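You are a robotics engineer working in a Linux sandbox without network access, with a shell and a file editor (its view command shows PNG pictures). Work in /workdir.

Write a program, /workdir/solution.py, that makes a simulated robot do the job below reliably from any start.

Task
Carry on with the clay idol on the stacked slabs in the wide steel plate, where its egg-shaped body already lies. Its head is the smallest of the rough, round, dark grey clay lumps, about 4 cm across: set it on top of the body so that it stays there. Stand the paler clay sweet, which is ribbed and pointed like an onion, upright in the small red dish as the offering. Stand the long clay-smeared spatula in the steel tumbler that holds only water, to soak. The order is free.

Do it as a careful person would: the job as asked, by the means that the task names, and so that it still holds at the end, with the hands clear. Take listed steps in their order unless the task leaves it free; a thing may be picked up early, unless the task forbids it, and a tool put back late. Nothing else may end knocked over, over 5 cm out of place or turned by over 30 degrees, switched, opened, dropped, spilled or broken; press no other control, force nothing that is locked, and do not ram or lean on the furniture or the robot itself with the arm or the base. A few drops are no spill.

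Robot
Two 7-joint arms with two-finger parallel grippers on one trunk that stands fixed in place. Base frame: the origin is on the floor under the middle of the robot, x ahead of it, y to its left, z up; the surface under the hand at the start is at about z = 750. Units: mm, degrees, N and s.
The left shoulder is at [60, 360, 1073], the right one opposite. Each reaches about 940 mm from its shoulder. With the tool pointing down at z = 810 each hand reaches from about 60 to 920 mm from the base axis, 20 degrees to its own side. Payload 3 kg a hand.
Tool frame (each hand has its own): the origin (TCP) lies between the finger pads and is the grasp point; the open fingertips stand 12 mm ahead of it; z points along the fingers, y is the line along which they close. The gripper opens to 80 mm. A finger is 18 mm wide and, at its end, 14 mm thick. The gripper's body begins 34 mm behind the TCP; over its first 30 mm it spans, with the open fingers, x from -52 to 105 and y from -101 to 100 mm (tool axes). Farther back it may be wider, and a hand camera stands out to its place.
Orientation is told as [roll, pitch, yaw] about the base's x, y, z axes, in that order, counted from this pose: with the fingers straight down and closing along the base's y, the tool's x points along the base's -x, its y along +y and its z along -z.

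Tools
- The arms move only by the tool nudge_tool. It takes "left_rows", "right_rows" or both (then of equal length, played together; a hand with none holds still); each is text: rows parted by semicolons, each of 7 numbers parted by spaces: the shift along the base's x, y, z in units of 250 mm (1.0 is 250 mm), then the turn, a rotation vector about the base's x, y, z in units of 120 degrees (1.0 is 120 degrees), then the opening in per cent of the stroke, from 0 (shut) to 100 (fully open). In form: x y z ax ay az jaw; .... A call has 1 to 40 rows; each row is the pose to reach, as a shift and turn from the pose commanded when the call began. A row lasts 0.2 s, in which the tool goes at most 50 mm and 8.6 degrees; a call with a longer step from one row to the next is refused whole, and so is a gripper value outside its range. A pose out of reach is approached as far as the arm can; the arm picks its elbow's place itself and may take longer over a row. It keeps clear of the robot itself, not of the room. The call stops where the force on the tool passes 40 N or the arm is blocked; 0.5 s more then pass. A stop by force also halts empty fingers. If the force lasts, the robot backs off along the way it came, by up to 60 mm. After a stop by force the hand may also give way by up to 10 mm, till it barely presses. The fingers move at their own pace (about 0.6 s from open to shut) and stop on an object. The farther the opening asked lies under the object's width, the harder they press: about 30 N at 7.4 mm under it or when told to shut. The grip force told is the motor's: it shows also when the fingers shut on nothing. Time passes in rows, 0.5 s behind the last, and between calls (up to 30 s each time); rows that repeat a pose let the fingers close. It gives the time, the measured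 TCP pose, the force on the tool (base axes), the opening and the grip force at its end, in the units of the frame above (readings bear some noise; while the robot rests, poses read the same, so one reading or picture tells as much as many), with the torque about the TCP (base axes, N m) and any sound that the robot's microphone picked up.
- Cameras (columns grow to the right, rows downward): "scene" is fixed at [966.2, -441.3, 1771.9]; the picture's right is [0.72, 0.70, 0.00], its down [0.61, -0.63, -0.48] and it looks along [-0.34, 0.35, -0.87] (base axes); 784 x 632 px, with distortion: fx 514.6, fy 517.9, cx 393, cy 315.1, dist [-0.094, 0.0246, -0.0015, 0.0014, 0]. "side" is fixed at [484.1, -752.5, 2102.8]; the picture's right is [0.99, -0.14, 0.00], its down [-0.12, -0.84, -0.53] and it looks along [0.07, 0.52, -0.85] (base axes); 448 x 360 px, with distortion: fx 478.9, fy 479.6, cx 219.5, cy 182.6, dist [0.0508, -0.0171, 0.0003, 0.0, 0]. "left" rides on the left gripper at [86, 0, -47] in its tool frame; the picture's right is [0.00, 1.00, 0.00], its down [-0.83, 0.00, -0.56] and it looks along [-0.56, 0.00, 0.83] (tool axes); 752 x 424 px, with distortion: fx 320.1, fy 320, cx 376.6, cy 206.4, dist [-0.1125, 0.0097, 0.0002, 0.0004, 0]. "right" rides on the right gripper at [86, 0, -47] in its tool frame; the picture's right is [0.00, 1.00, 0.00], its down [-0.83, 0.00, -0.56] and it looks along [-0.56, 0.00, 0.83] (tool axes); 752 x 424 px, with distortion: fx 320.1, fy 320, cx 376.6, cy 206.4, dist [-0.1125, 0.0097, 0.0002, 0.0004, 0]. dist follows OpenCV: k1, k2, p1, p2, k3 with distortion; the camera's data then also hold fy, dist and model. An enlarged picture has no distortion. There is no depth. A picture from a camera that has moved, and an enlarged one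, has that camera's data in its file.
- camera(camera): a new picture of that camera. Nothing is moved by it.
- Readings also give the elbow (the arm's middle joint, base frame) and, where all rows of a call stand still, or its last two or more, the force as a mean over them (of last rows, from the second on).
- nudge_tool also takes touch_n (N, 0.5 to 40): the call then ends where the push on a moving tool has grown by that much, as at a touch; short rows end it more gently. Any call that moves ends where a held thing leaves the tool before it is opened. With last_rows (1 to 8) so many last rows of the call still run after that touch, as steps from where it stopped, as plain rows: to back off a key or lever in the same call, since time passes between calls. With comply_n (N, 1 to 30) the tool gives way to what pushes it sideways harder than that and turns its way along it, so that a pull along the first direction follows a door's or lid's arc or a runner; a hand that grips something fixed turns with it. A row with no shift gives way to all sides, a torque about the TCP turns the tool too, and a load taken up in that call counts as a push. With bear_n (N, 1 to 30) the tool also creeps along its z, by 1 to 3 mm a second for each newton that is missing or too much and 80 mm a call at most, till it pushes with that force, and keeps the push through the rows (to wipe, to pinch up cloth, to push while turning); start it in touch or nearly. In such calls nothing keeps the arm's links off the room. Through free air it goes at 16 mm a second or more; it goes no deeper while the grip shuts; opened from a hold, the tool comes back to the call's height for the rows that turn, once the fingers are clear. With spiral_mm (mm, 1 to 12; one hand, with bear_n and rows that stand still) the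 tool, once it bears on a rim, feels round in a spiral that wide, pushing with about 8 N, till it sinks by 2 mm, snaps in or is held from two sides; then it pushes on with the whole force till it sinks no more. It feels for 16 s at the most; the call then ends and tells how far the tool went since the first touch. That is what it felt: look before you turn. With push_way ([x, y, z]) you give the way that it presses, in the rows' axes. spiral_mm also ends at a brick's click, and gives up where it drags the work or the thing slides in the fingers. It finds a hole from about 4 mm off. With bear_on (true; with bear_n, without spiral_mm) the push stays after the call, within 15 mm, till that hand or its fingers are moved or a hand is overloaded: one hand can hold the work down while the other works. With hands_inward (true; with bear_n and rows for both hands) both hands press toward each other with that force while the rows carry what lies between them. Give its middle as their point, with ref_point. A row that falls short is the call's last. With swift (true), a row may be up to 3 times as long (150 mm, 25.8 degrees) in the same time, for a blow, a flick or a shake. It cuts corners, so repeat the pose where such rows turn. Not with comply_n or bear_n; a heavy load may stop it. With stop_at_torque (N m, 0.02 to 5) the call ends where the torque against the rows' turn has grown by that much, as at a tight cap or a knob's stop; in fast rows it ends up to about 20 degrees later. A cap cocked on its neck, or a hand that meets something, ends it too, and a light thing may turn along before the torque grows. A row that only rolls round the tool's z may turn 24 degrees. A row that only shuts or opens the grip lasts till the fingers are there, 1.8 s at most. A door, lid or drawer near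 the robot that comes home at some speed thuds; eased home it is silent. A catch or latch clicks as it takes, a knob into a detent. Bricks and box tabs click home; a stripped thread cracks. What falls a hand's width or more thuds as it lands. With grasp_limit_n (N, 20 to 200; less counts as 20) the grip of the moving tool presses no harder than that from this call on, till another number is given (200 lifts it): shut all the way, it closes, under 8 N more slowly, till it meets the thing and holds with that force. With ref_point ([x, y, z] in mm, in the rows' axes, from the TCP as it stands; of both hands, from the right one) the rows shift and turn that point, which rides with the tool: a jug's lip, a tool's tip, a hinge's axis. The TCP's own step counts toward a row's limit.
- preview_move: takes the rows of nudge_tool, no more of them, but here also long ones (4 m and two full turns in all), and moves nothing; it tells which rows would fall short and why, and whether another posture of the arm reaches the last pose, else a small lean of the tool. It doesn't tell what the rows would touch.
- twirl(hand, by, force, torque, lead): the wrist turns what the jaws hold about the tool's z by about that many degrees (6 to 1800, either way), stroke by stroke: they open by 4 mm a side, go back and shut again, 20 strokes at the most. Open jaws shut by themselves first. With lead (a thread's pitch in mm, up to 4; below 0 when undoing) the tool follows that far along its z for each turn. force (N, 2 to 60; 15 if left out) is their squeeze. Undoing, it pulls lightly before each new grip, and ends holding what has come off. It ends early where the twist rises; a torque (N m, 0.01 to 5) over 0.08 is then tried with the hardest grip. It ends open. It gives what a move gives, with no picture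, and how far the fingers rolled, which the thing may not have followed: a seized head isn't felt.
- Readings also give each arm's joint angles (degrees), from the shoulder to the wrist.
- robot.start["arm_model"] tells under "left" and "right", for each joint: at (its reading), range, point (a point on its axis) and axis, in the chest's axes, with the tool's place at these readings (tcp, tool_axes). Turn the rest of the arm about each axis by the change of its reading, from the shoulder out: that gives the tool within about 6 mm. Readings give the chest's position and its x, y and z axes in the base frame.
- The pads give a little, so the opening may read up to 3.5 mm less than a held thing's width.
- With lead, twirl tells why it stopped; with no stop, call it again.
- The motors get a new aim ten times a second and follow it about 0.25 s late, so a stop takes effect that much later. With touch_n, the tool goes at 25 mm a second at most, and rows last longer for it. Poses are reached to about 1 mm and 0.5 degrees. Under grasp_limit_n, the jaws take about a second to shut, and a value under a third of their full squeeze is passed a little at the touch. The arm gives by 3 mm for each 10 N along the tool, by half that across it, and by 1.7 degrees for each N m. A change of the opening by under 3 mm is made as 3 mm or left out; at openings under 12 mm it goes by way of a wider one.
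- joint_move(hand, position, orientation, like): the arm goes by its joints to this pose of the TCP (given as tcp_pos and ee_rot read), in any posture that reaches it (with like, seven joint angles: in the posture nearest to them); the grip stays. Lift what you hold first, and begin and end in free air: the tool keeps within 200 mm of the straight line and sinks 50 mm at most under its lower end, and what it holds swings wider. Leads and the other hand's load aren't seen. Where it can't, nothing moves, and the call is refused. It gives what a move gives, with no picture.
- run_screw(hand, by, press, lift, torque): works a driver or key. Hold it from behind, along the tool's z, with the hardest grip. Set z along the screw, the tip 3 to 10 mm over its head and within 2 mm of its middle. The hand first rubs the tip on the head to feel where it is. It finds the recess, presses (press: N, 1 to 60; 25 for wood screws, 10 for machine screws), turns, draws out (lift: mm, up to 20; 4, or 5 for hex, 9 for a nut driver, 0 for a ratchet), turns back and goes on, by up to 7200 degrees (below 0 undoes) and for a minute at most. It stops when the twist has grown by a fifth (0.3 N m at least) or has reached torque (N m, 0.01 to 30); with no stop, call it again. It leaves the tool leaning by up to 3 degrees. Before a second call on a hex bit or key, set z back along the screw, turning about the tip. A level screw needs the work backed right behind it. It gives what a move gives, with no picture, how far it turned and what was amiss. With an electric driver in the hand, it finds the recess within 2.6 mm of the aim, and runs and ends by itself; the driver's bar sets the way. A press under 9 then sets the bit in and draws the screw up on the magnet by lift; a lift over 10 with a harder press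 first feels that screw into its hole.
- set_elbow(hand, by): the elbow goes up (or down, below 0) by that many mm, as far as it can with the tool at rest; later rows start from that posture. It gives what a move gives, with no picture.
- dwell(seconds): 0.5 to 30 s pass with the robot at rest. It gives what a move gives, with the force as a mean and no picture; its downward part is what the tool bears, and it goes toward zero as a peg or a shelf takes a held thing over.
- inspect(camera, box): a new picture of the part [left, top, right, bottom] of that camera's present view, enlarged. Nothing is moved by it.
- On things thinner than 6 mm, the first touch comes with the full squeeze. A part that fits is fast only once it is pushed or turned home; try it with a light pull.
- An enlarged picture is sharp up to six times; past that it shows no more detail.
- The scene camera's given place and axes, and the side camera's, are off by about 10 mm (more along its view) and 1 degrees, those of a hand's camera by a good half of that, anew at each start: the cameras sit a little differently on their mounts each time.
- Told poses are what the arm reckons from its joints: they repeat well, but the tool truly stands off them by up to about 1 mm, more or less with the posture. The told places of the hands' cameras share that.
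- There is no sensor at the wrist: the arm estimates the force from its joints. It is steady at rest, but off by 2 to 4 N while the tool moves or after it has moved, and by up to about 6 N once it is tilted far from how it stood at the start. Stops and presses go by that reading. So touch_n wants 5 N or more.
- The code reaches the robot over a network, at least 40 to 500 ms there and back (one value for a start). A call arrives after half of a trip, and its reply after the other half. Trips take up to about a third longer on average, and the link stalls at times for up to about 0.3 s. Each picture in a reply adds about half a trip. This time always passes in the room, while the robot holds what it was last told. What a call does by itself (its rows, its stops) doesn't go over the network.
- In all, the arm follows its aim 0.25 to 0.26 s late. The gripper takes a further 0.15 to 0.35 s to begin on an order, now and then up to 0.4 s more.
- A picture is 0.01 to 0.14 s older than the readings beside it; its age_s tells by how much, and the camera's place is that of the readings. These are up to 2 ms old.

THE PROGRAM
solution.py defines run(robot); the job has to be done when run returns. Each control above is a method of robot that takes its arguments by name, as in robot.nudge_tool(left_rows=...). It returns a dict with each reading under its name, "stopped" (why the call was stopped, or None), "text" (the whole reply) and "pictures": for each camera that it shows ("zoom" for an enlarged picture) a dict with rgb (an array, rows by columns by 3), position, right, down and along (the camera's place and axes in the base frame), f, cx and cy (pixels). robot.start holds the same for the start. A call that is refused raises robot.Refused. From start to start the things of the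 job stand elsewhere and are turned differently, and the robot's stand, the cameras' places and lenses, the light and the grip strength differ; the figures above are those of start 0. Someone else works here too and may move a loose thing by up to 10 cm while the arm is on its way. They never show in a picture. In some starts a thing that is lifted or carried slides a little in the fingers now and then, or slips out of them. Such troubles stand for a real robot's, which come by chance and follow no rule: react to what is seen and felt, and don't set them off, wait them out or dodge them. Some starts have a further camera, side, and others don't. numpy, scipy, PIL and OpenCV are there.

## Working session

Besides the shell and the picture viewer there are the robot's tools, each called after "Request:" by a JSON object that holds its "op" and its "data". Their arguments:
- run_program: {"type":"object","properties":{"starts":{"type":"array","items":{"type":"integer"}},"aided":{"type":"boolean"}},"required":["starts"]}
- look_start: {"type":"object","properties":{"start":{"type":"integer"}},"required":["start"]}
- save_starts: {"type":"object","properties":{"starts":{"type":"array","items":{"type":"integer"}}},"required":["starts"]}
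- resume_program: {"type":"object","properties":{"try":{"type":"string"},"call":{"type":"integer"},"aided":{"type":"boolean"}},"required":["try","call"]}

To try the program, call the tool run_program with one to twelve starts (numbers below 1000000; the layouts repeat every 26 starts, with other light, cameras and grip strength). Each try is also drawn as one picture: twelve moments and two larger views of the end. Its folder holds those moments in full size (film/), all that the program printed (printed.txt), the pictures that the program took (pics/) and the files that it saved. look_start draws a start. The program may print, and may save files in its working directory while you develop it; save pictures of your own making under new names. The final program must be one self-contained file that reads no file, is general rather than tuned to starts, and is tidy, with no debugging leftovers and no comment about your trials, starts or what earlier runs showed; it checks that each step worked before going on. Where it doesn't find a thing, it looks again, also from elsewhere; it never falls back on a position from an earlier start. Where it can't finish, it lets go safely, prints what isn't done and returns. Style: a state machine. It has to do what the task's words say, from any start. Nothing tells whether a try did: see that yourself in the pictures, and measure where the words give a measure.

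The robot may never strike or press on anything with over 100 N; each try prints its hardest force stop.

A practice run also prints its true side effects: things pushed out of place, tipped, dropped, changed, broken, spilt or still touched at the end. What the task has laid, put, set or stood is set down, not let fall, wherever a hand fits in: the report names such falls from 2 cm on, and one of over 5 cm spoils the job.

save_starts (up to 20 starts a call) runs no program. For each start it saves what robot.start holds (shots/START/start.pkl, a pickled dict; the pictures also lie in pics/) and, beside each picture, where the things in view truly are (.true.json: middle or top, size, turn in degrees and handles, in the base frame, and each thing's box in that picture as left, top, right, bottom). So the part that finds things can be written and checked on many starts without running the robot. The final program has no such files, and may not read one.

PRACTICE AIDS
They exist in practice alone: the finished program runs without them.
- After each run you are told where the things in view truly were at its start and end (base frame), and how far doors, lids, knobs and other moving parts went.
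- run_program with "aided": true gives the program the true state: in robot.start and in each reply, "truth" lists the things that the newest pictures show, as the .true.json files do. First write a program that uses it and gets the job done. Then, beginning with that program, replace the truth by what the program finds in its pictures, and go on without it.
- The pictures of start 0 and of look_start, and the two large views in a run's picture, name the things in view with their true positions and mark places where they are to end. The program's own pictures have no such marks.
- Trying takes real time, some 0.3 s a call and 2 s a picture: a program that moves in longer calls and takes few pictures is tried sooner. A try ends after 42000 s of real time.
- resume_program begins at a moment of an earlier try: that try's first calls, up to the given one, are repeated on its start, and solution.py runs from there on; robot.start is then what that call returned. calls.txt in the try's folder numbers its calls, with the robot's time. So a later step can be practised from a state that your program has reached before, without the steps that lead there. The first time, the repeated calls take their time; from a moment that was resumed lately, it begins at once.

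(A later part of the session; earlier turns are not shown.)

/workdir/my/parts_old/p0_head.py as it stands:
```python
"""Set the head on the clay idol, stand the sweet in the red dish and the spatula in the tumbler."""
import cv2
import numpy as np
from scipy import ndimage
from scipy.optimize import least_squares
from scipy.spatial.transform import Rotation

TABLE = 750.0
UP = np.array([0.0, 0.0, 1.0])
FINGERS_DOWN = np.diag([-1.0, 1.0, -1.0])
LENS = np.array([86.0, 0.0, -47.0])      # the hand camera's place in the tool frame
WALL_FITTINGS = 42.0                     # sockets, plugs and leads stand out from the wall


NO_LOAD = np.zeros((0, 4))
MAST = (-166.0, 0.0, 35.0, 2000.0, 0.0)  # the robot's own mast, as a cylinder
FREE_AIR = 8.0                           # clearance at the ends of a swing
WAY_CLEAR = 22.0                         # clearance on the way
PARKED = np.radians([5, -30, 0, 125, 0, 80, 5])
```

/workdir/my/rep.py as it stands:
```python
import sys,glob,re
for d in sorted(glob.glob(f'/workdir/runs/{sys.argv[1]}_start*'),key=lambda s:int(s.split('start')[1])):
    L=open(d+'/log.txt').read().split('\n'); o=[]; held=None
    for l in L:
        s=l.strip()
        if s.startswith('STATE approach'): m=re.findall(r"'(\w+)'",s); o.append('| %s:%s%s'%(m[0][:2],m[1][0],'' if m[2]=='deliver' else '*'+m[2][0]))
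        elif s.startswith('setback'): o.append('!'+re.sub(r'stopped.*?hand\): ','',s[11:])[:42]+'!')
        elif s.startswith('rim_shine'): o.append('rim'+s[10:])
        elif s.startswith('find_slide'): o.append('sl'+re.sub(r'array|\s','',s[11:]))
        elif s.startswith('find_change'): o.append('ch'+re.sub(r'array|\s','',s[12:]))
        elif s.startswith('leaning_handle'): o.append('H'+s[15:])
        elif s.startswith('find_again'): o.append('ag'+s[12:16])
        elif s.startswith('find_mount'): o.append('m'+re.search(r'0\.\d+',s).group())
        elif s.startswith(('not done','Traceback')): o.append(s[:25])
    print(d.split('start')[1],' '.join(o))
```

```bash
cd /workdir; python my/rep.py 019; grep -E "STATE (approach|push|lay|verify)|setback|T dry|NOTE sweet|T clay spat|find_summit" runs/019_start45/log.txt | sed 's/stopped.*hand):/../; s/array//g; s/ cpu.*//' | cut -c1-105 | head -60
```

```text
45 m0.44 m0.43 | sw:l*p | sw:l*r | sw:l*r !approach: the way to the sweet is not free! | sw:l*r | sw:r !approach: the sweet is not where it was! | sw:r !grasp: the held thing left the tool; the c! | sw:l*r | sw:r | he:r ag0.71 | sp:l !find_target: the held thing left the tool;! | sp:l*r | sp:l sl(0.75,([3.1,0.,-12.6])) rim0.38 H0.95
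   NOTE sweet [545.  55. 775.] err (([2.9, 1.1]), 118, 113)
STATE approach ('sweet', 'left', 'push')
   NOTE sweet [543.  53. 775.] err (([ 0.5, -0.6]), 118, 113)
   NOTE sweet [543.  54. 775.] err (([ 0.3, -0.3]), 118, 113)
STATE push ('sweet', 'left', 'push')
      T dry clay modak [546.  73. 763.] -> [476.  95. 763.] -103.0 113
   NOTE sweet [460.  85. 775.] err (([ 1.8, -0.5]), 118, 113)
STATE approach ('sweet', 'left', 'relay')
   NOTE sweet [457.  84. 775.] err (([-1.1, -1.4]), 118, 113)
STATE lay_down ('sweet', 'left', 'relay')
   NOTE sweet [372. 150. 760.] err (([1.1, 0. ]), 48, 41)
   NOTE sweet [377. 150. 775.] err (([ 2.2, -0.9]), 118, 41)
STATE approach ('sweet', 'left', 'relay')
setback in approach: the way to the sweet is not free
   NOTE sweet [377. 150. 775.] err (([ 2.5, -0.3]), 118, 41)
STATE approach ('sweet', 'left', 'relay')
STATE lay_down ('sweet', 'left', 'relay')
   NOTE sweet [375. 150. 764.] err (([0.3, 0.9]), 63, 0)
   NOTE sweet [357. 148. 750.] err (([ 2. , -1.1]), 0, 0)
STATE approach ('sweet', 'right', 'deliver')
   NOTE sweet [355. 150. 750.] err (([0.5, 1.2]), 0, 0)
      T dry clay modak [355. 149. 772.] -> [446. 144. 772.] 178.0 0
setback in approach: the sweet is not where it was
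   NOTE sweet [447. 145. 750.] err (([1.5, 0.9]), 0, 0)
STATE approach ('sweet', 'right', 'deliver')
   NOTE sweet [447. 145. 750.] err (([0.6, 1.3]), 0, 0)
   NOTE sweet [446. 144. 750.] err (([ 0.4, -0.2]), 0, 0)
setback in grasp: .. the held thing left the tool; the commanded pose is now the measured one
      T dry clay modak [410. 170. 772.] -> [475. 128. 763.] 28.0 113
   NOTE sweet [459. 135. 775.] err (([1.7, 0.4]), 118, 113)
STATE approach ('sweet', 'left', 'relay')
   NOTE sweet [458. 136. 775.] err (([1.2, 1.2]), 118, 113)
   NOTE sweet [457. 136. 775.] err (([0.5, 1.2]), 118, 113)
STATE lay_down ('sweet', 'left', 'relay')
   NOTE sweet [372. 145. 762.] err (([-17.9,   4.5]), 53, 0)
   NOTE sweet [376. 146. 750.] err (([ 2. , -0.6]), 0, 0)
STATE approach ('sweet', 'right', 'deliver')
   NOTE sweet [374. 147. 750.] err (([-0.2,  0.2]), 0, 0)
   NOTE sweet [373. 147. 750.] err (([-0.9, -0.1]), 0, 0)
   NOTE sweet [ 405. -478.  756.] err (([-1.9,  3.5]), 0, 0)
STATE verify ('sweet', 'right', 'deliver')
   NOTE sweet [ 408. -483.  756.] err (([ 1. , -1.5]), 0, 0)
    find_summit (([-2.000e-01,  2.100e+00,  8.155e+02]), np.float64(2470.5), 161)
    find_summit (([-5.000e-01,  3.600e+00,  8.155e+02]), np.float64(2288.0), 162)
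STATE approach ('head', 'right', 'deliver')
STATE verify ('head', 'right', 'deliver')
    find_summit (([ -3. ,   9.5, 848.5]), np.float64(611.0), 116)
STATE approach ('spatula', 'left', 'deliver')
setback in find_target: .. the held thing left the tool; the commanded pose is now the measured one
STATE approach ('spatula', 'left', 'relay')
STATE lay_down ('spatula', 'left', 'relay')
STATE approach ('spatula', 'left', 'deliver')
STATE verify ('spatula', 'left', 'deliver')
   NOTE sweet [ 408. -484.  756.] err (([ 0.9, -1.7]), 0, 0)
    find_summit (([ -3.2,   9.4, 850. ]), np.float64(614.0), 128)
```

```bash
cd /workdir; ls; ls my my/parts; wc -l my/parts/*; cat my/build.sh
```

```text
__pycache__
my
pics
runs
shots
solution.py
start0
my:
a.png
ba.py
bias.pkl
build.sh
camu.py
dev.py
drop.py
e1.py
e2.py
e3.py
e4.py
e4b.py
e5.py
e6.py
e7.py
ed.py
keys.py
kin0.py
lib.py
lib0.py
m0.png
m1.png
m2.png
mont.py
ov.py
parts
parts_old
rep.py
s2.py
s3.py
s4.py
s5.py
sh.py
sim.py
stereo_check.py
summ.py
summ2.py
t1.py
t10.py
t2.py
t3.py
t4.py
t5.py
t6.py
t7.py
t8.py
t9.py
x1.py
x2.py

my/parts:
p0_head.py
p1_kin.py
p2_hand.py
p3_sight.py
p4_scene.py
p5_errands.py
p6_job.py
   48 my/parts/p0_head.py
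  246 my/parts/p1_kin.py
  356 my/parts/p2_hand.py
  511 my/parts/p3_sight.py
  281 my/parts/p4_scene.py
  383 my/parts/p5_errands.py
  249 my/parts/p6_job.py
 2074 total
#!/bin/bash
cd /workdir; cat my/parts/p[0-9]_*.py > solution.py; [ "$1" = dev ] && cat my/dev.py >> solution.py; python -m py_compile solution.py && wc -l solution.py
```

```bash
cd /workdir; cat my/parts/p0_head.py my/parts/p1*.py
```

```text
"""Set the head on the clay idol, stand the sweet in the red dish and the spatula in the tumbler.

A state machine (Job) surveys the table with the hand cameras and then runs three errands, each as
approach, grasp, carry, set down and verify. A step that does not work out leads to a fresh look.
Lengths are in mm, angles in degrees; joint postures are in radians.
"""
from collections import Counter
from contextlib import suppress
from itertools import product
from typing import NamedTuple

import cv2
import numpy as np
from scipy import ndimage
from scipy.optimize import minimize
from scipy.sparse.csgraph import dijkstra
from scipy.spatial.transform import Rotation

TABLE = 750.0
UP = np.array([0.0, 0.0, 1.0])
YAWS = range(-180, 180, 15)

FINGERS_DOWN = np.diag([-1.0, 1.0, -1.0])
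LENS = np.array([86.0, 0.0, -47.0])      # the hand camera's nominal place in the tool frame
LENS_PITCH = 34.0                        # how far it looks in toward the fingers
PAD_EDGE = np.array([8.75, 0.0, 8.3])    # the far edge of the dark finger pads, as it sees it
PAD_THICKNESS = 9.3
PALM = np.array([-52.0, 0.0, -34.0])     # the gripper body's front edge, opposite the camera
PARKED = np.radians([5, -30, 0, 125, 0, 80, 5])
MAST = (-166.0, 0.0, 35.0, 2000.0, 0.0)  # the robot's own mast, as a cylinder
NO_LOAD = np.zeros((0, 4))

WALL_FITTINGS = 42.0                     # sockets, plugs and leads stand out from the wall
SWING_FLOOR = TABLE + 100                # fast moves stay above all loose things
CARRY_CEILING = TABLE + 230              # a load stays below this where it can
FREE_AIR = 8.0                           # clearance at the ends of a swing
WAY_CLEAR = 22.0                         # clearance on the way
TOUCH = 8.0                              # N at which a guarded move ends


class Setback(Exception):
    """A step did not work out; the state machine looks again and goes on from there."""


class OutOfReach(Setback):
    """No camera can be brought to a place."""


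# --------------------------------------------------------------------------- geometry

def unit(v):
    v = np.asarray(v, float)
    return v / np.linalg.norm(v, axis=-1, keepdims=True)


def turn(axis, degrees):
    return Rotation.from_rotvec(unit(axis) * degrees, degrees=True).as_matrix()


def heading(degrees):
    return np.array([np.cos(np.radians(degrees)), np.sin(np.radians(degrees)), 0.0])


def bearing(v):
    return float(np.degrees(np.arctan2(v[1], v[0])))


def tilt(v):
    """Angle between a direction and the vertical."""
    return float(np.degrees(np.arccos(np.clip(unit(v)[2], -1, 1))))


def at(point, z):
    return np.array([point[0], point[1], z], float)


def apart(a, b):
    """Distance as seen from above."""
    return float(np.hypot(a[0] - b[0], a[1] - b[1]))


def ramp(value, zero, one):
    return np.clip((value - zero) / (one - zero), 0, 1)


def attitude(yaw, lean=0.0):
    """Tool axes for a yaw; a positive lean points the fingers toward the camera's side."""
    return turn(UP, yaw) @ turn([0, 1, 0], lean) @ FINGERS_DOWN


class Pose(NamedTuple):
    place: np.ndarray
    axes: np.ndarray = np.eye(3)

    def apply(self, points):
        return self.place + np.asarray(points, float) @ self.axes.T

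    def __matmul__(self, inner):
        return Pose(self.apply(inner.place), self.axes @ inner.axes)

    def inverse(self):
        return Pose(-self.place @ self.axes, self.axes.T)

    def shifted(self, by):
        return Pose(self.place + by, self.axes)

    def yawed(self, by):
        return Pose(self.place, turn(UP, by) @ self.axes)

    def backed(self, by):
        """Drawn back along its own z."""
        return self.shifted(-by * self.axes[:, 2])

    def at_height(self, z):
        return Pose(at(self.place, z), self.axes)


def stack(poses):
    return Pose(np.array([pose.place for pose in poses]), np.array([pose.axes for pose in poses]))


def between(start, end):
    """Stacked poses in small steps along straight lines from stacked starts to stacked ends."""
    twist = Rotation.from_matrix(end.axes @ start.axes.transpose(0, 2, 1)).as_rotvec()
    shift = end.place - start.place
    steps = int(max(np.linalg.norm(shift, axis=1).max() / 20,
                    np.linalg.norm(twist, axis=1).max() / 0.1)) + 1
    return [Pose(start.place + shift * s, Rotation.from_rotvec(twist * s).as_matrix() @ start.axes)
            for s in np.arange(1, steps + 1) / steps]


# --------------------------------------------------------------------------- arm and room models

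def finger_balls(opening):
    """Balls (x, y, z, radius) in the tool frame that cover the fingers."""
    balls = []
    for side in (-1, 1):
        balls += [(x, side * (opening / 2 + 7), z, 7) for x in (-3, 3) for z in (5, -6)]
        balls += [(0, side * (opening / 2 + 15), z, 11) for z in (-19, -31)]
    return np.array(balls, float)


def gripper_balls(outward):
    """The same for the gripper's body, its camera and the flange."""
    balls = [(0, y, -72, 30) for y in np.linspace(-73, 73, 5)]
    balls += [(92, 0, -60, 21), (65, 0, -80, 13), (45, 0, -95, 13),
              (0, 0, -125, 46), (0, 60 * outward, -128, 32)]
    for side in (-1, 1):
        balls += [(13 * side, y, -42, 8) for y in np.linspace(-93, 93, 11)]
        balls += [(-44, 13 * side, z, 8) for z in (-42, -68)]
        balls += [(97, 11 * side, -44, 10), (104, 11 * side, -60, 10), (75, 11 * side, -58, 10)]
    return np.array(balls, float) + [0, 0, 0, 4]


def fingertip_drop(axes):
    """How far the fingertips hang below the TCP."""
    return 12 * abs(axes[2, 2]) + 9 * abs(axes[2, 0])


def post_gap(centres, radii, post):
    """Distance of balls from an upright cylinder (x, y, radius, top, bottom)."""
    x, y, radius, top, bottom = post
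    across = np.hypot(centres[..., 0] - x, centres[..., 1] - y) - radius
    return prism_gap(across, np.maximum(centres[..., 2] - top, bottom - centres[..., 2])) - radii


def prism_gap(across, along):
    outside = np.hypot(np.maximum(across, 0), np.maximum(along, 0))
    return outside + np.minimum(np.maximum(across, along), 0)


class Chain:
    """Kinematics of one arm, for many postures at once."""

    def __init__(self, start, side):
        model = start["arm_model"][side]
        chest = np.array(start["chest position"])
        self.outward = 1 if side == "left" else -1
        self.zero = np.radians(model["at"])
        self.limits = np.radians(model["range"]) + np.radians([5, -5])
        self.limits[3] = np.radians([38, model["range"][3][1] - 2])
        self.points = np.array(model["point"]) + chest
        self.axes = unit(model["axis"])
        self.tool = Pose(np.array(model["tcp"]) + chest, np.array(model["tool_axes"]).T)
        self.shoulder = self.points[0]
        self.cross = np.array([np.cross(np.eye(3), axis) for axis in self.axes])
        self.link_of, self.link_balls = self._link_balls()

    def _link_balls(self):
        shoulder, upper, elbow, wrist = self.points[[1, 2, 3, 5]]
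        fore = self.axes[4] * np.sign(self.axes[4] @ (wrist - elbow))
        inward = -self.outward * self.axes[5] * np.sign(self.axes[5][1])
        balls = [(2, shoulder + (upper - shoulder) * s, 70) for s in (0.5, 0.75)]
        balls += [(3, elbow + self.axes[3] * s, 68) for s in (-55, 0, 55)]
        balls += [(4, wrist - fore * s, 70) for s in (340, 280, 220)]
        balls += [(4, wrist - fore * s + inward * 80, 50) for s in (160, 110, 60)]
        balls += [(4, wrist + inward * 75, 65), (5, wrist, 65)]
        balls += [(5, self.tool.backed(s).place, 58) for s in (170, 210, 250)]
        return np.array([b[0] for b in balls]), np.array([[*b[1], b[2]] for b in balls])

    def links(self, q):
        """Turn and shift of every link from where it stood at the model's readings."""
        d = (q - self.zero)[:, :, None, None]
        own = np.eye(3) + np.sin(d) * self.cross + (1 - np.cos(d)) * (self.cross @ self.cross)
        move = self.points - np.einsum("nkij,kj->nki", own, self.points)
        for k in range(1, 7):
            move[:, k] = move[:, k - 1] + np.einsum("nij,nj->ni", own[:, k - 1], move[:, k])
            own[:, k] = own[:, k - 1] @ own[:, k]
        return own, move

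    def poses(self, q):
        turns, shifts = self.links(q)
        return Pose(turns[:, 6] @ self.tool.place + shifts[:, 6], turns[:, 6] @ self.tool.axes)

    def pose(self, posture):
        return Pose(*(part[0] for part in self.poses(posture[None])))

    def balls(self, q, carried):
        """Centres and radii of the balls on the links, followed by those riding on the tool."""
        turns, shifts = self.links(q)
        arm = np.einsum("nkij,kj->nki", turns[:, self.link_of], self.link_balls[:, :3])
        tool = self.tool.apply(carried[:, :3]) @ turns[:, 6].transpose(0, 2, 1)
        centres = np.concatenate([arm + shifts[:, self.link_of], tool + shifts[:, 6:]], axis=1)
        return centres, np.r_[self.link_balls[:, 3], carried[:, 3]]

    def solve(self, q, goal, steps):
        """Least joint motion toward the poses, as the arm does it. Tells which were reached."""
        for _ in range(steps):
            turns, shifts = self.links(q)
            tcp = turns[:, 6] @ self.tool.place + shifts[:, 6]
            spin = np.einsum("nkij,kj->nki", turns, self.axes)
            pivots = np.einsum("nkij,kj->nki", turns, self.points) + shifts
            rows = np.concatenate([np.cross(spin, tcp[:, None] - pivots) / 1000, spin], axis=2)
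            twist = Rotation.from_matrix(goal.axes @ (turns[:, 6] @ self.tool.axes).transpose(0, 2, 1))
            error = np.concatenate([(goal.place - tcp) / 1000, twist.as_rotvec()], axis=1)
            gram = rows.transpose(0, 2, 1) @ rows + 1e-4 * np.eye(6)
            step = (rows @ np.linalg.solve(gram, error[:, :, None]))[:, :, 0]
            step /= np.maximum(1, np.abs(step).max(axis=1, keepdims=True) / 0.35)
            q = np.clip(q + step, *self.limits.T)
        return q, np.abs(error).max(axis=1) < 5e-4

    def seeds(self, place):
        """Postures with the elbow up, swung to either side, that face the place."""
        facing = -self.outward * bearing(place - self.shoulder)
        return np.radians([[facing - 0.75 * swing, 20, swing, 115, 0, 50, roll]
                           for swing in (-75, -45, -20, 0, 20, 45, 75) for roll in (-130, 30)])

    def play(self, q):
        """How far each joint is from its nearer limit."""
        return np.minimum(q - self.limits[:, 0], self.limits[:, 1] - q)

    def strain(self, q):
        """A cost for postures near a joint's limit or with a twisted or locked wrist."""
        near = ramp(self.play(q), np.radians(15), 0)
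        locked = np.abs(np.sin(q[:, 4])) * np.exp(-(q[:, 5] / 0.45) ** 2)
        return 1.5 * (near ** 2).sum(axis=1) + 0.5 * locked + 0.3 * np.abs(q[:, 4])


class Room:
    """What the arms have to keep clear of: the side wall, known things and unknown clutter."""

    CLUTTER_TOP = TABLE + 75

    def __init__(self):
        self.wall = np.inf
        self.edge = 0.0
        self.posts = {}
        self.clutter = None

    def put(self, name, cylinders):
        """A cylinder is x, y, radius, top and, if it does not stand on the table, bottom."""
        self.posts[name] = [(*cylinder, 0.0)[:5] for cylinder in cylinders]

    def drop(self, name):
        self.posts.pop(name, None)

    def gaps(self, centres, radii, ignore=()):
        """Each ball's distance to the nearest of the known things and the wall."""
        fittings = 4 + (WALL_FITTINGS - 4) * ramp(centres[..., 2] + radii, TABLE + 170, TABLE + 300)
        gap = self.wall - fittings - centres[..., 1] - radii
        for name, posts in self.posts.items():
            if name not in ignore:
                for post in posts:
                    gap = np.minimum(gap, post_gap(centres, radii, post))
        return gap

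    def clutter_gaps(self, centres, radii):
        """The same for whatever else covers the table; its height is only a guess."""
        if self.clutter is None:
            return np.full(centres.shape[:-1], np.inf)
        grid, distance = self.clutter
        return prism_gap(grid.read(distance, centres), centres[..., 2] - self.CLUTTER_TOP) - radii
```

```bash
cd /workdir; cat my/parts/p2_hand.py
```

```text
# --------------------------------------------------------------------------- motion

class Way(NamedTuple):
    """A pose to swing to, followed by poses that are reached in straight lines."""
    cost: float
    poses: list


def alike(way, other):
    a, b = way.poses[-1], other.poses[-1]
    return np.linalg.norm(a.place - b.place) < 12 and np.abs(a.axes - b.axes).max() < 0.3


class Setting(NamedTuple):
    """What a move is planned with; None stands for how things are now."""
    opening: float = None
    load: np.ndarray = None
    beside: np.ndarray = None            # the other arm's posture
    ignore: tuple = ()                   # things that the whole hand may come close to
    target: tuple = ()                   # things that only the fingers and the load may come close to
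    spare: float = 0.0                   # room (mm) and joint play (degrees) to leave unused


class Hand:
    """One arm with its gripper and camera."""

    def __init__(self, rig, side):
        self.rig, self.side, self.room = rig, side, rig.room
        self.chain = Chain(rig.reply, side)
        self.gripper = gripper_balls(self.chain.outward)
        self.other = None
        self.load = NO_LOAD
        self.opening = min(80.0, self.width)
        self.pose = self.measured()
        self.mount = None                # the camera's shift and roll on its mount
        self.table = None                # the table's colour in its pictures

    # readings

    def read(self, name):
        return self.rig.reply[f"{self.side}_{name}"]

    @property
    def posture(self):
        return np.radians(self.read("joint angles"))

    @property
    def width(self):
        return self.read("width")

    @property
    def squeeze(self):
        return self.read("grip_force")

    def measured(self):
        axes = Rotation.from_euler("xyz", self.read("ee_rot"), degrees=True).as_matrix()
        return Pose(np.array(self.read("tcp_pos"), float), axes @ FINGERS_DOWN)

    # planning

    def carried(self, setting=Setting()):
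        """The balls that ride on the tool."""
        opening = self.opening if setting.opening is None else setting.opening
        if len(self.load) and setting.opening is None:
            opening = self.width + 4
        return np.vstack([self.gripper, finger_balls(opening),
                          self.load if setting.load is None else setting.load])

    def body(self, posture=None):
        """Centres and radii of the balls that cover the whole arm."""
        centres, radii = self.chain.balls((self.posture if posture is None else posture)[None],
                                          self.carried())
        return centres[0], radii

    def room_gaps(self, centres, radii, setting):
        """Distances from the things in the room, for balls that end with the carried ones."""
        bulky = len(radii) - len(self.carried(setting)) + len(self.gripper)
        return np.hstack([self.room.gaps(centres[:, :bulky], radii[:bulky], setting.ignore),
                          self.room.gaps(centres[:, bulky:], radii[bulky:], setting.ignore + setting.target)])

    def clearance(self, q, setting=Setting(), floor=TABLE):
        """For each posture, how far the arm and its load are from touching anything."""
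        centres, radii = self.chain.balls(q, self.carried(setting))
        gap = np.minimum(self.room_gaps(centres, radii, setting) - setting.spare,
                         centres[..., 2] - radii - floor)
        gap = np.minimum(gap, post_gap(centres, radii, MAST))
        for hand in (self, self.other):
            column = (*hand.chain.shoulder[:2], 100, hand.chain.shoulder[2] + 70, 0)
            gap[:, 8:] = np.minimum(gap[:, 8:], post_gap(centres[:, 8:], radii[8:], column))
        for centre, radius in zip(*self.other.body(setting.beside)):
            if radius > 20:
                gap = np.minimum(gap, np.linalg.norm(centres - centre, axis=2)
                                 - radii - radius - 35 - setting.spare)
        tool = slice(len(self.chain.link_of), None)
        for k in range(7):
            reach = np.linalg.norm(centres[:, tool] - centres[:, k:k + 1], axis=2)
            gap[:, tool] = np.minimum(gap[:, tool], reach - radii[tool] - radii[k])
        return gap.min(axis=1)

    def follow(self, q, start, end, setting):
        """Predict straight tool moves: the last postures and the least clearance on the way."""
        least = np.full(len(q), np.inf)
        for step in between(start, end):
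            q, reached = self.chain.solve(q, step, 4)
            reached &= self.chain.play(q).min(axis=1) >= np.radians(setting.spare)
            least = np.minimum(least, np.where(reached, self.clearance(q, setting), -np.inf))
        return q, least

    def crowding(self, ways, setting):
        """A cost for ways that end with the tool close to things; infinite where it would touch."""
        carried = self.carried(setting)
        ends = stack([way.poses[-1] for way in ways])
        centres = carried[:, :3] @ ends.axes.transpose(0, 2, 1) + ends.place[:, None]
        gap = self.room_gaps(centres, carried[:, 3], setting).min(axis=1)
        clutter = self.room.clutter_gaps(centres, carried[:, 3]).min(axis=1)
        free = (gap >= 0) & ((centres[..., 2] - carried[:, 3]).min(axis=1) >= TABLE)
        return np.where(free, 3 * ramp(gap, 25, 0) ** 2 + 3 * ramp(clutter, 10, -30), np.inf)

    def rank(self, ways, setting=Setting()):
        """Yield the ways that are free, the best first, each with the posture for its first pose."""
        if not ways:
            return
        costs = np.array([way.cost for way in ways]) + self.crowding(ways, setting)
        order = np.argsort(costs)[:np.isfinite(costs).sum()]
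        for batch in (order[k:k + 40] for k in range(0, len(order), 40)):
            seeds = [np.vstack([self.chain.seeds(ways[k].poses[0].place), self.posture]) for k in batch]
            which = np.repeat(batch, len(seeds[0]))
            first, reached = self.chain.solve(np.vstack(seeds), stack([ways[k].poses[0] for k in which]), 24)
            first, which = first[reached], which[reached]
            free = self.clearance(first, setting._replace(ignore=(), target=())) >= FREE_AIR
            first, which = first[free], which[free]
            if not len(first):
                continue
            q, strain = first, self.chain.strain(first)
            stages = [stack(poses) for poses in zip(*(ways[k].poses for k in which))]
            for start, end in zip(stages, stages[1:]):
                q, gap = self.follow(q, start, end, setting)
                strain = np.where(gap >= 0, np.maximum(strain, self.chain.strain(q)), np.inf)
            total = costs[which] + strain + 0.15 * np.abs(first - self.posture).sum(axis=1)
            best = np.argsort(total)[:np.isfinite(total).sum()]
            for k in best[np.sort(np.unique(which[best], return_index=True)[1])]:
                yield ways[which[k]], first[k]

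    def can_do(self, ways, setting=Setting()):
        return next(self.rank(ways, setting), None) is not None

    def can_glide(self, poses, setting=Setting(), slack=2):
        q = self.posture[None]
        for start, end in zip([self.pose, *poses], poses):
            q, gap = self.follow(q, stack([start]), stack([end]), setting)
            if gap[0] < -slack:
                return False
        return True

    def margins(self, q, careful):
        """Clearances for swings, in columns.

        A load might slip, so it is kept over the table and away from the open tumbler and, when
        careful, also low and off the clutter.
        """
        columns = [self.clearance(q, floor=SWING_FLOOR)]
        if len(self.load):
            tcp = self.chain.poses(q).place
            columns.append(tcp[:, 0] - self.room.edge - 15)
            for x, y, radius, *_ in self.room.posts.get("tumbler", []):
                columns.append(np.hypot(tcp[:, 0] - x, tcp[:, 1] - y) - radius)
            if careful:
                columns.append(CARRY_CEILING - tcp[:, 2])
                columns.append(self.room.clutter_gaps(tcp * [1, 1, 0], 0) + WAY_CLEAR)
        return np.stack(columns, axis=1)

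    def route(self, goal, careful):
        """Postures that lead to the goal through free air by plain joint moves, or None."""
        ends = np.array([self.posture, goal])
        end_margins = self.margins(ends, careful)

        def allowed(q):
            away = np.abs(q[:, None] - ends).max(axis=2, keepdims=True)
            needed = np.minimum((end_margins - 2 + 40 * away).min(axis=1), WAY_CLEAR)
            return (self.margins(q, careful) >= needed).all(axis=1)

        def free(a, b):
            return allowed(np.linspace(a, b, int(np.abs(b - a).max() / 0.03) + 2)).all()

        if free(*ends):
            return [goal]
        line = np.linspace(*ends, 7)
        level = Pose(np.linspace(*self.chain.poses(ends).place, 7), self.chain.poses(line).axes)
        shifts = [(0, 0, z) for z in (30, 70, 130, 220)]
        shifts += [(x, y, 40) for x in (-160, -80, 0, 80, 160) for y in (-80, 0, 80)]
        near = [self.chain.solve(line, level.shifted(np.array(by)), 12)[0] for by in shifts]
        dice = np.random.default_rng(0)
        far = line[dice.integers(7, size=500)] + dice.normal(0, 0.5, (500, 7))
        nodes = np.clip(np.vstack([*near, far]), *self.chain.limits.T)
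        nodes = np.vstack([ends, nodes[allowed(nodes)][:220]])
        costs = np.linalg.norm((nodes[:, None] - nodes) * [1, 1.3, 1, 1, 0.6, 0.6, 0.3], axis=2) + 0.2
        tried = set()
        for _ in range(400):
            previous = dijkstra(costs, indices=0, return_predecessors=True)[1]
            path = [1]
            while path[0] > 0:
                path.insert(0, previous[path[0]])
            if path[0] < 0:
                break
            for a, b in zip(path, path[1:]):
                if (a, b) not in tried and not free(nodes[a], nodes[b]):
                    costs[a, b] = costs[b, a] = np.inf
                    break
                tried.add((a, b))
            else:
                return list(nodes[path[1:]])
        return None

    # moving

    def try_to_go(self, ways, setting=Setting()):
        """Swing to the first pose of the best way that can be reached. Gives that way, or None."""
        for _, (way, posture) in zip(range(6), self.rank(ways, setting)):
            if self.travel(posture):
                return way
        return None

    def go(self, ways, setting=Setting()):
        """The same with the other arm out of the way; this has to succeed."""
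        self.other.park()
        way = self.try_to_go(ways, setting)
        if way is None:
            raise Setback(f"the {self.side} arm finds no free way")
        return way

    def travel(self, goal):
        for _ in range(3):
            path = self.route(goal, careful=True) if len(self.load) else None
            path = path or self.route(goal, careful=False)
            if not path:
                return False
            if all(self.swing(posture) for posture in path):
                return True
        return False

    def swing(self, goal):
        """Go to a posture in a straight line of the joints. Tells whether it got there."""
        start = self.posture
        parts = int(np.abs(goal - start).max() / np.radians(75)) + 1
        for posture in np.linspace(start, goal, parts + 1)[1:]:
            pose = self.chain.pose(posture)
            angles = Rotation.from_matrix(pose.axes @ FINGERS_DOWN).as_euler("xyz", degrees=True)
            try:
                stopped = self.rig.call("joint_move", hand=self.side, position=pose.place.tolist(),
                                        orientation=angles.tolist(), like=np.degrees(posture).tolist())
            except self.rig.robot.Refused:
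                return False
            self.pose = self.measured() if stopped else pose
            if stopped:
                raise Setback(stopped)
            if np.linalg.norm(self.body()[0] - self.body(posture)[0], axis=1).max() > 45:
                return False
        return True

    def glide(self, pose=None, opening=None, pace=25.0, rest=0, **limits):
        """Move the tool in a straight line, by `pace` mm a row. Gives the reason of a stop."""
        pose = self.pose if pose is None else pose
        self.opening = self.opening if opening is None else float(np.clip(opening, 0, 80))
        shift = pose.place - self.pose.place
        twist = Rotation.from_matrix(pose.axes @ self.pose.axes.T).as_rotvec(degrees=True)
        count = min(int(max(np.linalg.norm(shift) / pace, np.linalg.norm(twist) / 6)) + 1, 40 - rest)
        shares = [k / count for k in range(1, count + 1)] + [1.0] * rest
        rows = [(*shift * s / 250, *twist * s / 120, self.opening / 0.8) for s in shares]
        text = "; ".join(" ".join(f"{value:.5f}" for value in row) for row in rows)
        stopped = self.rig.call("nudge_tool", **{f"{self.side}_rows": text}, **limits)
        if not stopped and np.linalg.norm(self.measured().place - pose.place) > 7:
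            stopped = f"the {self.side} arm falls short"
        self.pose = self.measured() if stopped else pose
        return stopped

    def move(self, pose, **options):
        """A straight move that has to reach its end."""
        stopped = self.glide(pose, **options)
        if stopped:
            raise Setback(stopped)

    def creep(self, pose):
        """The same among things: slowly, and only as far as nothing is touched."""
        self.move(pose, pace=5, touch_n=TOUCH)

    def withdraw(self, along):
        """Draw back along the fingers, then rise till the hand is above the loose things."""
        carried = self.carried()
        for distance in (along, along / 2, 0):
            back = self.pose.backed(distance)
            lowest = (back.apply(carried[:, :3])[:, 2] - carried[:, 3]).min()
            poses = [back, back.shifted(max(SWING_FLOOR + FREE_AIR + 4 - lowest, 0) * UP)]
            if not distance or self.can_glide(poses, Setting(ignore=tuple(self.room.posts)), slack=6):
                for pose in poses:
                    if np.linalg.norm(pose.place - self.pose.place) > 1:
                        self.move(pose, pace=15)
                return

    def park(self):
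        """Fold the arm up over its own shoulder, out of the other one's way."""
        if np.abs(self.posture - PARKED).max() < 0.1 or self.travel(PARKED):
            return
        if not (self.other.travel(PARKED) and self.travel(PARKED)):
            raise Setback(f"the {self.side} arm cannot get out of the way")

    # seeing

    def look(self):
        self.rig.call("camera", camera=self.side)
        picture = self.rig.reply["pictures"][self.side]
        self.table = table_colour(picture["rgb"]) or self.table
        if self.table is None:
            raise Setback("the table is not in sight")
        return self.view(picture)

    def zoom(self, view, point, radius):
        """An enlarged picture of what lies within a radius of the point."""
        half = radius * view.scale(point) * np.array([1.77, 1.0])
        size = np.array(view.rgb.shape[1::-1])
        half *= min(1.0, (size / 2 / half).min())
        middle = np.clip(view.pixels(point), half, size - half)
        box = [int(value) for value in (*middle - half, *middle + half)]
        self.rig.call("inspect", camera=self.side, box=box)
        return self.view(self.rig.reply["pictures"]["zoom"])

    def view(self, picture):
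        tool = self.measured()
        own = np.vstack([finger_balls(self.width) + [0, 0, 0, 3], self.load + [0, 0, 0, 7]])
        blockers = np.vstack([np.c_[tool.apply(own[:, :3]), own[:, 3]], np.c_[self.other.body()]])
        view = View(picture, tool, self.width, blockers, self.table)
        if self.mount is not None:
            view.seat(self.mount)
        return view


class Rig:
    """The robot's controls, its latest readings and the room."""

    def __init__(self, robot):
        self.robot = robot
        self.reply = robot.start
        self.room = Room()
        self.left, self.right = Hand(self, "left"), Hand(self, "right")
        self.left.other, self.right.other = self.right, self.left
        self.hands = (self.left, self.right)
        centres, radii = self.left.body()
        self.room.wall = (centres[:, 1] + radii).max() + WALL_FITTINGS + WAY_CLEAR

    def call(self, control, **arguments):
        self.reply = {**self.reply, **getattr(self.robot, control)(**arguments)}
        return self.reply["stopped"]

    def nearest_first(self, point):
        return sorted(self.hands, key=lambda hand: apart(hand.chain.shoulder, point))
```

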